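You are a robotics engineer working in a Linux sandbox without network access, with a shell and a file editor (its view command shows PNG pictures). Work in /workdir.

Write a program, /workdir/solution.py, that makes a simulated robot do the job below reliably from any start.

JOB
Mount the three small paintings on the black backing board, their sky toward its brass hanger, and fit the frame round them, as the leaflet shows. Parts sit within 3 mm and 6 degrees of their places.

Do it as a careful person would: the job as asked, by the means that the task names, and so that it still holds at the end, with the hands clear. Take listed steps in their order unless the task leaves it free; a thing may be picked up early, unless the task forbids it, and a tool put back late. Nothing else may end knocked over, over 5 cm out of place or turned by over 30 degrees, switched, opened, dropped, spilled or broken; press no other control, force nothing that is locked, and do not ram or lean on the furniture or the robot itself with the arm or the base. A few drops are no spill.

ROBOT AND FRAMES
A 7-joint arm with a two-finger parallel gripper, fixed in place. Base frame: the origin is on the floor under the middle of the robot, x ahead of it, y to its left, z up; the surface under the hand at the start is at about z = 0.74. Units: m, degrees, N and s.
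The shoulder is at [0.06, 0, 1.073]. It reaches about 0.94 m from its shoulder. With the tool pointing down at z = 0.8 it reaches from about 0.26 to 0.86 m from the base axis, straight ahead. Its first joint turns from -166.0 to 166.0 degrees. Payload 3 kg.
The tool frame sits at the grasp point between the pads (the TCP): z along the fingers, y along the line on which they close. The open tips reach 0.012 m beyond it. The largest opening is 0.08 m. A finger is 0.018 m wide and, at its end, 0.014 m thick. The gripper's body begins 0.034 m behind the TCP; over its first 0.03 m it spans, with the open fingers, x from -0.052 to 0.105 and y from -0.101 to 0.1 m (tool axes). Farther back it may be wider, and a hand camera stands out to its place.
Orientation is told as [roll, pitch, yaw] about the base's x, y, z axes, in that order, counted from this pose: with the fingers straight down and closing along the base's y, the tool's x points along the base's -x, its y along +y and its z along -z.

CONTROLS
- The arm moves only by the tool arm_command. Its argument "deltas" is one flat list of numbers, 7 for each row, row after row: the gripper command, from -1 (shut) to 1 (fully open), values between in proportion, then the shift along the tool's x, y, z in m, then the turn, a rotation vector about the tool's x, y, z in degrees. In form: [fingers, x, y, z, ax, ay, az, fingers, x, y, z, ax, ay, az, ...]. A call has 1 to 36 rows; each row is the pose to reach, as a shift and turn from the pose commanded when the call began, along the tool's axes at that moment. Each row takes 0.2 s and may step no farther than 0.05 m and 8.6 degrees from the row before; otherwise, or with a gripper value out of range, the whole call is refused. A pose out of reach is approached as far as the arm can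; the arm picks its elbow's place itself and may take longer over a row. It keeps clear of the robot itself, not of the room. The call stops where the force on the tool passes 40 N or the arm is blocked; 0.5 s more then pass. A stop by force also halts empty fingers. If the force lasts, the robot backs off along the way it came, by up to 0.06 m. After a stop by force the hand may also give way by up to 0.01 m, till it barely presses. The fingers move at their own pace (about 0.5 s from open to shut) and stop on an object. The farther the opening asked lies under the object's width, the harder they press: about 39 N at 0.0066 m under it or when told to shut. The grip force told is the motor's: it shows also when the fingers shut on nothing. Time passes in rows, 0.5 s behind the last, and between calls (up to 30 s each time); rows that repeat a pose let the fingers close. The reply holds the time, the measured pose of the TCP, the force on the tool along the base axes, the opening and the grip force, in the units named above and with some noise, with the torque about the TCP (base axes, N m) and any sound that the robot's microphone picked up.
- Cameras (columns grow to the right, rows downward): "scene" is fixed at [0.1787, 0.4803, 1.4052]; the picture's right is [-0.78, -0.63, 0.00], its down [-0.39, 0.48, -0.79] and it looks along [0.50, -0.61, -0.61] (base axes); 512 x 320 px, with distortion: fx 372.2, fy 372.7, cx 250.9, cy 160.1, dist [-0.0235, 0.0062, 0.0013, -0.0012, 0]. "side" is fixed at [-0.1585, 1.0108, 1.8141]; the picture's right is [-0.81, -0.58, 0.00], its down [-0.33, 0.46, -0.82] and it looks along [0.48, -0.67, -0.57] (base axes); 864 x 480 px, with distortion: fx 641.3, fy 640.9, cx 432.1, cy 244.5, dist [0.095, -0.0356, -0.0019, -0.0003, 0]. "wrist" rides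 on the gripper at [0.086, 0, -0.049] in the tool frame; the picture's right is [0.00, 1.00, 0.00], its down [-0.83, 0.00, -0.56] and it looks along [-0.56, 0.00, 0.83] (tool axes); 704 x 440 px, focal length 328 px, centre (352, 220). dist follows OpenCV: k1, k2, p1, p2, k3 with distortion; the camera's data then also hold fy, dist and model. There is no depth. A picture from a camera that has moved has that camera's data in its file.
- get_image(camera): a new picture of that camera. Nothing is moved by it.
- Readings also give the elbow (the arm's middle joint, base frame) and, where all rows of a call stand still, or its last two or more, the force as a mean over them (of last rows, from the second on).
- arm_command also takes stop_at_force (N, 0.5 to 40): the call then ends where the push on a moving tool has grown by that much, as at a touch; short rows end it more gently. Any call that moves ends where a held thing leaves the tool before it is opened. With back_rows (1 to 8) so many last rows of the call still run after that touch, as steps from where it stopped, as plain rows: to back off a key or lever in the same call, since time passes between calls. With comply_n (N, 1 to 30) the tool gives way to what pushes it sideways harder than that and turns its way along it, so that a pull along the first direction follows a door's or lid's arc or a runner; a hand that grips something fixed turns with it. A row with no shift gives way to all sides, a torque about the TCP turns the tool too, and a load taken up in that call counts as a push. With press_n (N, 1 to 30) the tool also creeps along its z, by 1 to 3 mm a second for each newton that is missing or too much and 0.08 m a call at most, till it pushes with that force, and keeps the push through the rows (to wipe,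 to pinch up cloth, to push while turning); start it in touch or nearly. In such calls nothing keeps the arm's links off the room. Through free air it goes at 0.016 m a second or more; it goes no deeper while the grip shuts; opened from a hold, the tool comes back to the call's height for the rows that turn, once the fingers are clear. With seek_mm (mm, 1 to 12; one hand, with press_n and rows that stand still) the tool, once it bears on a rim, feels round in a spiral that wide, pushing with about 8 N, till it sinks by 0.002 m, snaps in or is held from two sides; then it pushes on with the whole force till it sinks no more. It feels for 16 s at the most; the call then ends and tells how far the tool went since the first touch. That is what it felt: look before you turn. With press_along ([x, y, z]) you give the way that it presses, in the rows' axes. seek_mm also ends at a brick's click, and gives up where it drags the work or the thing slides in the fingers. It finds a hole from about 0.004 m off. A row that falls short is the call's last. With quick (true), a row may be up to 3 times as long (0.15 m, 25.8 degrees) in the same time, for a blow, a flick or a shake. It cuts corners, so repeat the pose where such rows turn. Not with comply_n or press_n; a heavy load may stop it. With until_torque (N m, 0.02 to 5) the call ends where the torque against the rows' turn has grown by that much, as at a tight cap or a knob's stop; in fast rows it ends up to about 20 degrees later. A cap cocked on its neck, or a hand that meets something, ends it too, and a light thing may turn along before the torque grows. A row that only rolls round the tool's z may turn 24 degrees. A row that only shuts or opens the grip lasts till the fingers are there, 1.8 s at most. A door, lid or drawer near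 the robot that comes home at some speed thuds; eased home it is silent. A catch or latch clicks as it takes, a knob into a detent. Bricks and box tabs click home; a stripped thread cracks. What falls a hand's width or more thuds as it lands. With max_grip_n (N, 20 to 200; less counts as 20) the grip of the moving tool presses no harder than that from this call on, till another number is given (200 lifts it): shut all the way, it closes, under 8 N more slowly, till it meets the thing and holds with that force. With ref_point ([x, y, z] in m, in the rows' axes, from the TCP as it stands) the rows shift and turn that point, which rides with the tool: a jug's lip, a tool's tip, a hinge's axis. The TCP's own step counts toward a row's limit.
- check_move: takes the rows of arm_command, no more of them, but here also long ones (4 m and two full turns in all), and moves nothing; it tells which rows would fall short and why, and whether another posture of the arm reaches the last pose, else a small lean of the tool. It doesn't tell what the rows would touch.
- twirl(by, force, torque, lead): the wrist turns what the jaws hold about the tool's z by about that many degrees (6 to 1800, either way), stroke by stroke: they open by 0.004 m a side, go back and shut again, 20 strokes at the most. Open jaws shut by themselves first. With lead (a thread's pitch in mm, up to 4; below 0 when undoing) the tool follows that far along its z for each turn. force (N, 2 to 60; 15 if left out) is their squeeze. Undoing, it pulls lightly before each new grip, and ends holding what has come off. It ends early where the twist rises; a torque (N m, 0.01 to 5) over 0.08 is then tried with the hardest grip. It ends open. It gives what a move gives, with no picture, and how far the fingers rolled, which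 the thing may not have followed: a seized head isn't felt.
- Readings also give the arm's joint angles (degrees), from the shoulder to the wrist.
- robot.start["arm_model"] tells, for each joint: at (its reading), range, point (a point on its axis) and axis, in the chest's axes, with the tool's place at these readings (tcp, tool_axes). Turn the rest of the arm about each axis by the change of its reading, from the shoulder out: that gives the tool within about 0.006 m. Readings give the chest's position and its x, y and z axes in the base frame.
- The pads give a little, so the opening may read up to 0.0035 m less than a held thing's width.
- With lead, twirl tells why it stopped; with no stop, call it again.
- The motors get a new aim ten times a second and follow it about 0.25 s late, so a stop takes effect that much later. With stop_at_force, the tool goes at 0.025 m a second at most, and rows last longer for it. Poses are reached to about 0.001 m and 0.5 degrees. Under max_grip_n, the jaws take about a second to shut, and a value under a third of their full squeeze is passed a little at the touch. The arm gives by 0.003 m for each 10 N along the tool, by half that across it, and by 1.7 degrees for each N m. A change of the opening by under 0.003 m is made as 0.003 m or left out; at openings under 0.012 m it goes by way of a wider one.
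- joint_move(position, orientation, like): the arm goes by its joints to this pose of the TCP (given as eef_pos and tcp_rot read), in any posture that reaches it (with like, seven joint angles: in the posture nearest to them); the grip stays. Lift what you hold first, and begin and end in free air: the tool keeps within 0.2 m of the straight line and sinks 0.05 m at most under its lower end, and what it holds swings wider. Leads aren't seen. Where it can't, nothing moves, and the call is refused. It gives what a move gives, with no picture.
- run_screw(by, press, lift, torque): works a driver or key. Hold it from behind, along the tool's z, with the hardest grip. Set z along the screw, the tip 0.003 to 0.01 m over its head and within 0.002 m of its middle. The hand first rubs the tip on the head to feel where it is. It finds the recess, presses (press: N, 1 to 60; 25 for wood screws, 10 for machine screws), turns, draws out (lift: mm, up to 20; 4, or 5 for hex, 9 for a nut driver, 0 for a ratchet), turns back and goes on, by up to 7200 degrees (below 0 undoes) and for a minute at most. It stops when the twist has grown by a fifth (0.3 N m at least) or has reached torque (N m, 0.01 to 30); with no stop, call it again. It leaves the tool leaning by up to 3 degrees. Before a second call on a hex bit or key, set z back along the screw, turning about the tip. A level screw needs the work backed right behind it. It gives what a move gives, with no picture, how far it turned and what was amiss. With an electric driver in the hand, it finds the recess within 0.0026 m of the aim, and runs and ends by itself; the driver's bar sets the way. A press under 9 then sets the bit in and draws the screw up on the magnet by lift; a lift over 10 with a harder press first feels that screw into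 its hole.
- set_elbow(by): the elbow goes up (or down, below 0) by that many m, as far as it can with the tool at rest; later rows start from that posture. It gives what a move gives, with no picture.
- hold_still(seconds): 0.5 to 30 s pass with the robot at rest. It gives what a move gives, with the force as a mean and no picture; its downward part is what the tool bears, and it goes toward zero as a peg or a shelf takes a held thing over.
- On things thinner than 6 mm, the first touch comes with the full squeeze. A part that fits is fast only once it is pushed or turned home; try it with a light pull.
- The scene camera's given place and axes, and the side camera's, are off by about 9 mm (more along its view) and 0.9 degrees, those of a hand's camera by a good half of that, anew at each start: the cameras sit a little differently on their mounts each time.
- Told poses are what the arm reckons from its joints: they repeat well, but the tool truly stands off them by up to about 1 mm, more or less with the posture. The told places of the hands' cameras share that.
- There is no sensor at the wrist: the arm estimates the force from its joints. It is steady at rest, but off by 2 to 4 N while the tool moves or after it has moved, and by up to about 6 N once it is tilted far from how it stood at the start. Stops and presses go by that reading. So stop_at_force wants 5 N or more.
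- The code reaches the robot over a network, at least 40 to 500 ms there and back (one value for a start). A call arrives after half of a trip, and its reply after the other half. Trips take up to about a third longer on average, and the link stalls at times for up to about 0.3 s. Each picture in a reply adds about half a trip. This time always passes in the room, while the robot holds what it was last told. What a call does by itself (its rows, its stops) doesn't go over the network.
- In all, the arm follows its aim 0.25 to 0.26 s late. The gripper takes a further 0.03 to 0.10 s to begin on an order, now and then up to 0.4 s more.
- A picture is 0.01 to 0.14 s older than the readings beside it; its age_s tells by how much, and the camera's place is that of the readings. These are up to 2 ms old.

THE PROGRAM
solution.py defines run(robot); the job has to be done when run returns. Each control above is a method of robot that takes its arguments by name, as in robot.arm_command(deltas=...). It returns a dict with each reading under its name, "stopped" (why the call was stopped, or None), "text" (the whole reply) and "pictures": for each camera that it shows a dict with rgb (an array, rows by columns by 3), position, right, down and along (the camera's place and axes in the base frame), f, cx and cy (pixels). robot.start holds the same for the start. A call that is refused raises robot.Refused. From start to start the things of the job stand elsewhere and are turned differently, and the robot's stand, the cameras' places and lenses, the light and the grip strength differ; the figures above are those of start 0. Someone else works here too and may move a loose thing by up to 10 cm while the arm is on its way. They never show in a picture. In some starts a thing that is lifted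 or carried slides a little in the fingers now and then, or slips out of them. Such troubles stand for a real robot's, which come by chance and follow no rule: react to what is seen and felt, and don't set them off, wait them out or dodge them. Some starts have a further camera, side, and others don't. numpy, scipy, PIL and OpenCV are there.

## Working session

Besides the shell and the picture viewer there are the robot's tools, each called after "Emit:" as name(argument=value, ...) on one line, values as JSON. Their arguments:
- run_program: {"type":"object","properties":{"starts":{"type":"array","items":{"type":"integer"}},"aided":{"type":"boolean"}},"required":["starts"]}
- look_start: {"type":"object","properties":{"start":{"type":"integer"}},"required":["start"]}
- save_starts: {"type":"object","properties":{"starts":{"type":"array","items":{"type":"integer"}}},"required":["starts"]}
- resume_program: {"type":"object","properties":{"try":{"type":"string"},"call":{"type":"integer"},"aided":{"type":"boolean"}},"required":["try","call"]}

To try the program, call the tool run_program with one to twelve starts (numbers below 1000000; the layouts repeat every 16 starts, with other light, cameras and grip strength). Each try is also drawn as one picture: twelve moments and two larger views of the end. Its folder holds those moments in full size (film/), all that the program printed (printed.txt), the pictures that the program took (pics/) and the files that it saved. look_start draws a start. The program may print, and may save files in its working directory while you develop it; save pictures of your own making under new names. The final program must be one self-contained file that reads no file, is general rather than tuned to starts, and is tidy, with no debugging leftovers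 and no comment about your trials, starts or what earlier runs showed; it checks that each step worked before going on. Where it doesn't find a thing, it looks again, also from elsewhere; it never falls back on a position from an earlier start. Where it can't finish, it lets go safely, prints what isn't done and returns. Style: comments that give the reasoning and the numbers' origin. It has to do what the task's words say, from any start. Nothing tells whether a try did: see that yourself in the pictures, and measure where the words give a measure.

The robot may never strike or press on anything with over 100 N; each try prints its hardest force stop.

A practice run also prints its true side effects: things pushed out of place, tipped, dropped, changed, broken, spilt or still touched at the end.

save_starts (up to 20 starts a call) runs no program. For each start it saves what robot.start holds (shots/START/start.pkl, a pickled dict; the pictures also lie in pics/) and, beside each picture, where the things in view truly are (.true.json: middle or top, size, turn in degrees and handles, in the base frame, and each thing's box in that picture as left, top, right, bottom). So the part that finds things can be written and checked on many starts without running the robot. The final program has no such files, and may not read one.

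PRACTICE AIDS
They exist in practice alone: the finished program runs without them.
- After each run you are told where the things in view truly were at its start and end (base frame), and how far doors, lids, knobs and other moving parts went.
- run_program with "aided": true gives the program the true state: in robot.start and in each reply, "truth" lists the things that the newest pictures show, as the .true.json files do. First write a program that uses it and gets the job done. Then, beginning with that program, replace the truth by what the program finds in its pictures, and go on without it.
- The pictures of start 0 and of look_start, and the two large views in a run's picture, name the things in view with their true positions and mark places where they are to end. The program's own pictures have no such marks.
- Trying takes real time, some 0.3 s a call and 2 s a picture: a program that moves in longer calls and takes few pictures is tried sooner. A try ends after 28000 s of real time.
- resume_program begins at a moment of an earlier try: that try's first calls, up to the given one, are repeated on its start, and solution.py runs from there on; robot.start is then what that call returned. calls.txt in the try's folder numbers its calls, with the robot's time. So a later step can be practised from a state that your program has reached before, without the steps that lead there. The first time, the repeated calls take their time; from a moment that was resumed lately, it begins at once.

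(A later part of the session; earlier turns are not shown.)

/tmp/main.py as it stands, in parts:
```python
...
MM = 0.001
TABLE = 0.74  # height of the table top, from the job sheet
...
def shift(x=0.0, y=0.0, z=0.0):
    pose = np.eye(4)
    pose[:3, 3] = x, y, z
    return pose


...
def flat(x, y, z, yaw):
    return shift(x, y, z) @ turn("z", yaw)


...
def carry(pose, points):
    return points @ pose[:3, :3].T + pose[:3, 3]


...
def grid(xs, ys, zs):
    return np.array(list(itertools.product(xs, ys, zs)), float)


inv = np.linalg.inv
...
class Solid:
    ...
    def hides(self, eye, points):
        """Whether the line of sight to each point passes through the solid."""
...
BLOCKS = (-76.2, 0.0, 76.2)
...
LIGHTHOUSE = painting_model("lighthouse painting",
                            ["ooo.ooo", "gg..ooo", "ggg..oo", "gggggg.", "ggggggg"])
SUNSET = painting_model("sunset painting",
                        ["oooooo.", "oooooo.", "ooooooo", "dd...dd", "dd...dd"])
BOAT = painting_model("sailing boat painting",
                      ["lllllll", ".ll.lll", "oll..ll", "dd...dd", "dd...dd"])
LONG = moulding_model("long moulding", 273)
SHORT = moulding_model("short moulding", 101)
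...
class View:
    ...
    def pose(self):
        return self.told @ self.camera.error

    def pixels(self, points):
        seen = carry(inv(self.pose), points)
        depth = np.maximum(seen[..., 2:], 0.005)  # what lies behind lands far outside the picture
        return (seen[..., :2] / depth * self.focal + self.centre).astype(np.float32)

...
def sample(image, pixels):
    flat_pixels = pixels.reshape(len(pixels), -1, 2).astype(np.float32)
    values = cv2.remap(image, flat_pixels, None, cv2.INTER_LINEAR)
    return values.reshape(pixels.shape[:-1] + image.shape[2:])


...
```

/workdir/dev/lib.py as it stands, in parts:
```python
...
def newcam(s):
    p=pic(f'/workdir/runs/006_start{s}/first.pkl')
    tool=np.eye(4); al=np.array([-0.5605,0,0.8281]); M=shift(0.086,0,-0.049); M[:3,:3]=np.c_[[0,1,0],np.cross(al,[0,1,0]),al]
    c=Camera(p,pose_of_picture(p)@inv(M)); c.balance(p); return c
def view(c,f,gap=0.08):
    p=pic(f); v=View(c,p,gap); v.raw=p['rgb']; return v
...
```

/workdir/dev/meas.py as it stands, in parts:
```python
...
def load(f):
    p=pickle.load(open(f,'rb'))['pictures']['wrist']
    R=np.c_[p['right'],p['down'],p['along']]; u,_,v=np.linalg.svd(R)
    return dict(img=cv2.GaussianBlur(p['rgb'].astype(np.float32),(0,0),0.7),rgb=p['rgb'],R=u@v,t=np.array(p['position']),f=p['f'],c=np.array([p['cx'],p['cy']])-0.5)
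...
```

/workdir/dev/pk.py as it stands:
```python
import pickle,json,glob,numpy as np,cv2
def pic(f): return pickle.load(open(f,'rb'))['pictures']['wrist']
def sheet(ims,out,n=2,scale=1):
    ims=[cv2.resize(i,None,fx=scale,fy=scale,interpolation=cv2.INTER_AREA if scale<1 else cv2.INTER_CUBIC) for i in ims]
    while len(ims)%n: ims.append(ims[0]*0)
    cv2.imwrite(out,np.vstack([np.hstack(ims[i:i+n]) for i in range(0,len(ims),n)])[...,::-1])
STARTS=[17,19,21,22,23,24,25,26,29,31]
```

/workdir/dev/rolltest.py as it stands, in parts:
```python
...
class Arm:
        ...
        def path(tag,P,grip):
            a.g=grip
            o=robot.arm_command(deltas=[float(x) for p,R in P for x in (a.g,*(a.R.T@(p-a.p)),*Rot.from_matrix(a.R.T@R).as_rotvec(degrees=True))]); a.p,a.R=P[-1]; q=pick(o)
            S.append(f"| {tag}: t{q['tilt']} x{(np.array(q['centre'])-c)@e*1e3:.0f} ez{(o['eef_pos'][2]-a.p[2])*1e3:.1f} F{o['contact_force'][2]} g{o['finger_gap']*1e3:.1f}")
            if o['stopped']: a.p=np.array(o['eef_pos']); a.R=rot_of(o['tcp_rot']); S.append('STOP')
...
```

View /tmp/a.png

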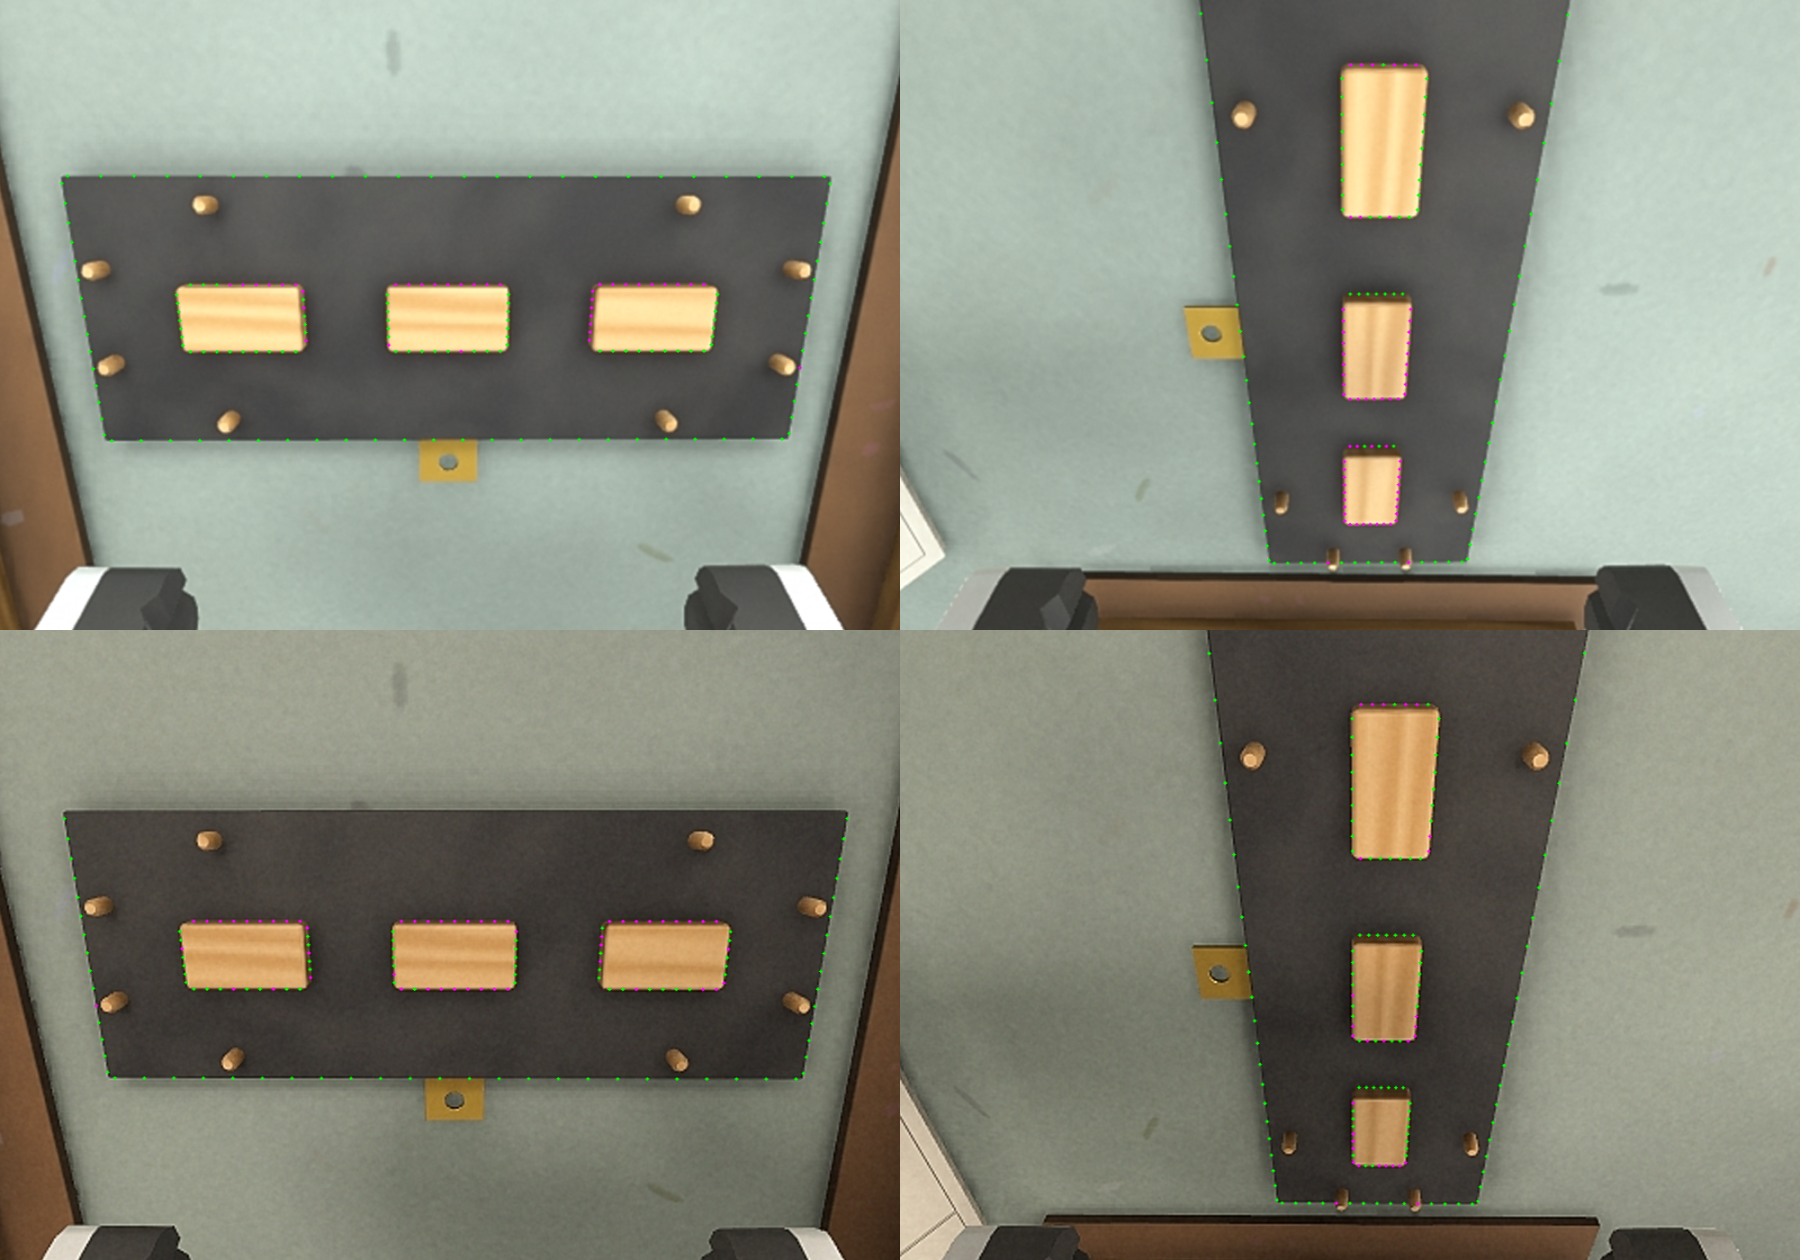

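```bash
cd /workdir; cat >> dev/lib.py <<'E'
CAL=pickle.load(open('/workdir/dev/cal.pkl','rb'))
def calcam(s):
    c=newcam(s); c.error=CAL[s]; return c
def truth(s,prefix=('part','cal','survey')):
    d=json.load(open(f'/workdir/runs/006_start{s}/data.json')); out={}
    for t in d['truth']:
        if t['view'].startswith(prefix): out[t['name'],tuple(t['centre'])]=t
    return list(out.values())
MODEL={'light':LIGHTHOUSE,'sunse':SUNSET,'saili':BOAT,'long ':LONG,'short':SHORT}
def true_parts(s):
    return [(MODEL[t['name'][:5]],flat(*t['centre'],t['yaw'])@shift(z=-MODEL[t['name'][:5]].height/2),t['tilt']) for t in truth(s) if t['name'][:5] in MODEL]
E
cat > /tmp/t.py <<'E'
import sys; sys.path.insert(0,'/workdir/dev')
from lib import *
from collections import defaultdict
D=defaultdict(list)
def take(name,v,T,P,n,things):
    W=carry(T,P); eye=v.pose[:3,3]; d=eye-W; d/=np.linalg.norm(d,axis=1,keepdims=True)
    ok=(d@(T[:3,:3]@n)>0.25)&(sample(v.open,v.pixels(W))>.99)
    for m,Q in things:
        for so in m.solids: ok&=~so.hides(carry(inv(Q),eye),carry(inv(Q),W))
    if ok.any(): D[name].append(sample(v.rgb,v.pixels(W[ok])))
print({t['name'] for s in STARTS for t in truth(s)})
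for s in STARTS:
    c=calcam(s); tp=true_parts(s); things=[(m,T) for m,T,t in tp]; up=np.array([0,0,1.])
    tr=truth(s); B=[t for t in tr if t['name']=='backing board'][0]; TB=flat(*B['centre'][:2],TABLE,B['yaw'])@shift(y=-.011)
    for n in ['survey1','survey-1','cal0','cal90','cal-90']+[f'part{i}' for i in range(7)]:
        v=view(c,f'runs/006_start{s}/{n}.pkl')
        for m,T,tilt in tp:
            if tilt>1: continue
            if m in(LONG,SHORT):
                xs=np.linspace(-1,1,12)*(m.length/2-.025)
                take('top',v,T,grid(xs,(-.006,-.003,0),(.026,)),up,things)
                take('gilt',v,T,grid(xs,(.006,),(.026,)),up,things)
                take('side',v,T,grid(xs,(-.0101,),(.008,.013,.02)),np.array([0,-1.,0]),things)
                take('side',v,T,grid(xs,(.0101,),(.008,.013,.02)),np.array([0,1.,0]),things)
                take('mitre',v,T,grid((m.length/2-.0101,),(0,),(.008,.013,.02)),np.array([.7,.7,0]),things)
            else:
                for x,y,z,cue,w in m.pattern: take(m.name[:5]+cue,v,T,np.array([[x,y,z]])*MM,up,things)
                take('pside',v,T,grid((-.02,0,.02),(.025,),(.008,)),np.array([0,1.,0]),things)
                take('pside',v,T,grid((.035,),(-.01,0,.01),(.008,)),np.array([1.,0,0]),things)
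        take('block',v,TB,grid([b*MM+d for b in BLOCKS for d in(-.012,0,.012)],(-.006,0,.006),(.016,)),up,things)
        take('plate',v,TB,grid((-.11,-.04,.04,.11),(-.03,.03),(.009,)),up,things)
        take('hanger',v,TB,grid((-.008,.008),(.058,.066),(.003,)),up,things)
        take('table',v,TB,grid((-.1,-.05,.05,.1),(-.09,.1),(0,)),up,things)
        for t in tr:
            if 'parts' in t['name']:
                TT=flat(*t['centre'][:2],TABLE,t['yaw'])
                take('tray',v,TT,grid(np.linspace(-.09,.09,9),np.linspace(-.13,.12,9),(.006,)),up,things)
                take('lip',v,TT,grid(np.linspace(-.09,.09,9),(.146,),(.018,)),up,things)
for k,x in D.items():
    x=np.concatenate(x); l=np.log(x+.01); u=l[:,0]-l[:,1]; vv=l[:,1]-l[:,2]; f=lambda a:' '.join(f'{p:5.2f}' for p in np.percentile(a,[2,10,50,90,98]))
    print(f'{k:12s}{len(x):5d} u',f(u),'| v',f(vv),'| v-.6u',f(vv-.6*u),'| br',f(x.max(1)))
pickle.dump(dict(D),open('dev/colours.pkl','wb'))
E
python /tmp/t.py
```

```text
{'moulding parts board', 'painting parts board', 'backing board', 'triptych leaflet', 'long frame moulding', 'short frame moulding', 'lighthouse painting', 'sunset painting', 'sailing boat painting'}
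sunsewarm     840 u  0.05  0.13  0.44  0.64  0.72 | v  0.43  0.49  0.68  0.89  0.94 | v-.6u  0.24  0.29  0.41  0.63  0.78 | br  1.26  1.34  1.43  1.64  1.73
sunsesea      373 u -0.57 -0.51 -0.43 -0.32 -0.20 | v -0.75 -0.73 -0.69 -0.57 -0.32 | v-.6u -0.52 -0.48 -0.44 -0.34  0.00 | br  0.76  0.89  1.05  1.16  1.24
sailisky      746 u -0.22 -0.20 -0.16 -0.09  0.07 | v -0.43 -0.41 -0.35 -0.22 -0.09 | v-.6u -0.31 -0.30 -0.26 -0.17 -0.11 | br  1.08  1.22  1.35  1.50  1.62
sailiwarm      53 u  0.34  0.38  0.55  0.69  0.72 | v  0.29  0.45  0.69  0.89  0.94 | v-.6u  0.04  0.20  0.35  0.50  0.53 | br  1.30  1.36  1.45  1.68  1.77
sailisea      381 u -0.53 -0.50 -0.42 -0.23  0.07 | v -0.75 -0.73 -0.68 -0.58 -0.49 | v-.6u -0.67 -0.48 -0.43 -0.38 -0.35 | br  0.83  0.94  1.08  1.19  1.26
pside         204 u  0.06  0.08  0.12  0.15  0.17 | v -0.06 -0.01  0.02  0.04  0.07 | v-.6u -0.10 -0.07 -0.05 -0.04 -0.02 | br  0.53  0.58  0.80  1.03  1.21
top          5286 u  0.25  0.28  0.30  0.33  0.35 | v  0.28  0.35  0.43  0.46  0.48 | v-.6u  0.12  0.18  0.24  0.27  0.29 | br  0.90  1.00  1.17  1.35  1.48
gilt         1766 u  0.06  0.19  0.26  0.28  0.29 | v  0.29  0.52  0.71  0.78  0.81 | v-.6u  0.25  0.37  0.56  0.62  0.65 | br  1.02  1.12  1.25  1.43  1.63
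side         2933 u  0.32  0.35  0.39  0.42  0.44 | v  0.38  0.45  0.54  0.60  0.65 | v-.6u  0.17  0.24  0.31  0.36  0.40 | br  0.40  0.47  0.59  0.77  0.87
block        1730 u  0.14  0.20  0.27  0.30  0.32 | v  0.24  0.26  0.31  0.37  0.40 | v-.6u  0.10  0.12  0.16  0.20  0.21 | br  1.21  1.27  1.40  1.55  1.71
plate         523 u  0.05  0.06  0.08  0.09  0.10 | v -0.07 -0.06 -0.04 -0.03 -0.02 | v-.6u -0.13 -0.11 -0.09 -0.07 -0.06 | br  0.33  0.37  0.43  0.50  0.55
hanger        285 u  0.08  0.22  0.26  0.28  0.30 | v  0.16  0.46  0.75  0.80  0.84 | v-.6u  0.10  0.33  0.59  0.63  0.67 | br  0.83  0.93  1.05  1.22  1.41
table         495 u -0.03 -0.02 -0.01 -0.00  0.00 | v -0.01 -0.01  0.00  0.01  0.02 | v-.6u -0.01 -0.00  0.01  0.02  0.03 | br  0.80  0.85  1.00  1.13  1.22
tray         5549 u  0.26  0.33  0.35  0.37  0.39 | v  0.17  0.23  0.27  0.30  0.40 | v-.6u -0.01  0.03  0.05  0.08  0.19 | br  0.45  0.56  0.74  0.89  1.03
lip           704 u  0.17  0.22  0.27  0.31  0.32 | v  0.20  0.24  0.30  0.36  0.40 | v-.6u  0.08  0.10  0.14  0.18  0.21 | br  1.02  1.15  1.30  1.47  1.62
lightwarm     313 u  0.06  0.15  0.26  0.53  0.72 | v  0.35  0.38  0.51  0.66  0.87 | v-.6u  0.21  0.27  0.34  0.43  0.56 | br  1.28  1.34  1.43  1.78  1.85
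lightgreen    508 u -0.68 -0.66 -0.59 -0.49 -0.44 | v  0.53  0.59  0.67  0.74  0.78 | v-.6u  0.84  0.91  1.02  1.12  1.16 | br  0.64  0.72  0.86  1.02  1.10
mitre          31 u  0.30  0.36  0.39  0.42  0.43 | v  0.40  0.46  0.52  0.57  0.59 | v-.6u  0.20  0.24  0.29  0.33  0.35 | br  0.43  0.46  0.58  0.70  0.75
```

```bash
cd /workdir; cat > /tmp/t.py <<'E'
import sys; sys.path.insert(0,'/workdir/dev')
from lib import *
ims=[]
def chroma(rgb,tab):
    x=cv2.GaussianBlur(rgb.astype(np.float32),(0,0),.7)/tab; l=np.log(x+.01); return l[...,0]-l[...,1],l[...,1]-l[...,2],x.max(-1)
L=[(s,pic(f'runs/006_start{s}/first.pkl')['rgb'],pic(f'runs/006_start{s}/survey1.pkl')['rgb']) for s in STARTS]
for s in range(16):
    a=pickle.load(open(f'shots/{s}/start.pkl','rb'))['pictures']['wrist']['rgb']; L.append((s,a,a))
for s,a,b in L:
    tab=np.median(a[:150].reshape(-1,3),0) if a is not b else None
    if tab is None:
        u,v,br=chroma(a,np.float32([170,185,178])); m=(np.hypot(u,v)<.15)&(br>.6)&(u<v+.05); tab=np.median(a[m],0)
    u,v,br=chroma(b,tab); m=(u>.2)&(v>.1)&(v<u)&(br>.3)
    print(s,tab,m.sum(),'u',np.percentile(u[m],[10,50,90]).round(2),'v/u',np.percentile((v/u)[m],[5,50,95]).round(2))
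    if a is not b and s in(17,22,23,24,26,31):
        r=np.where(v>.15,v/np.maximum(u,.05),0); ims.append(cv2.applyColorMap(np.uint8(np.clip((r-.5)/1.2,0,1)*255),cv2.COLORMAP_TURBO)[...,::-1])
sheet(ims,'/tmp/a.png',3,.9)
E
python /tmp/t.py
```

```text
17 [149. 164. 164.] 34710 u [0.33 0.36 0.37] v/u [0.65 0.77 0.89]
19 [177. 197. 192.] 34585 u [0.33 0.35 0.37] v/u [0.64 0.75 0.87]
21 [185. 201. 195.] 34547 u [0.32 0.36 0.37] v/u [0.61 0.72 0.9 ]
22 [185. 201. 189.] 34887 u [0.33 0.35 0.37] v/u [0.66 0.74 0.86]
23 [139. 151. 151.] 36458 u [0.3  0.36 0.38] v/u [0.6  0.72 0.92]
24 [194. 200. 187.] 33365 u [0.34 0.36 0.38] v/u [0.67 0.77 0.88]
25 [194. 204. 190.] 30703 u [0.32 0.36 0.38] v/u [0.65 0.75 0.89]
26 [167. 172. 165.] 39800 u [0.33 0.36 0.37] v/u [0.64 0.73 0.85]
29 [187. 202. 199.] 35405 u [0.33 0.36 0.37] v/u [0.61 0.71 0.85]
31 [149. 151. 134.] 33363 u [0.33 0.36 0.38] v/u [0.67 0.77 0.91]
0 [162. 170. 161.] 33207 u [0.33 0.38 0.4 ] v/u [0.63 0.74 0.91]
1 [186. 203. 187.] 32454 u [0.34 0.36 0.37] v/u [0.68 0.77 0.86]
2 [165. 188. 184.] 49546 u [0.32 0.37 0.38] v/u [0.64 0.72 0.89]
3 [192. 190. 174.] 26554 u [0.32 0.38 0.4 ] v/u [0.66 0.77 0.91]
4 [183. 199. 195.] 34925 u [0.33 0.36 0.37] v/u [0.65 0.75 0.85]
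5 [133. 151. 150.] 23612 u [0.3  0.38 0.39] v/u [0.64 0.75 0.91]
6 [150. 163. 158.] 39804 u [0.34 0.37 0.39] v/u [0.65 0.75 0.9 ]
7 [169. 189. 193.] 28329 u [0.32 0.37 0.38] v/u [0.61 0.71 0.9 ]
8 [155. 167. 162.] 21269 u [0.32 0.38 0.39] v/u [0.69 0.76 0.9 ]
9 [146. 158. 155.] 25524 u [0.31 0.38 0.39] v/u [0.65 0.74 0.91]
10 [150. 161. 155.] 40880 u [0.33 0.38 0.39] v/u [0.62 0.74 0.89]
11 [153. 160. 149.] 21689 u [0.24 0.37 0.39] v/u [0.69 0.79 0.95]
12 [165. 175. 160.] 18269 u [0.3  0.38 0.39] v/u [0.67 0.77 0.93]
13 [190. 199. 185.] 40577 u [0.34 0.37 0.39] v/u [0.68 0.78 0.87]
14 [159. 172. 162.] 43620 u [0.33 0.37 0.38] v/u [0.68 0.78 0.89]
15 [143. 159. 161.] 35327 u [0.31 0.37 0.39] v/u [0.61 0.71 0.91]
```

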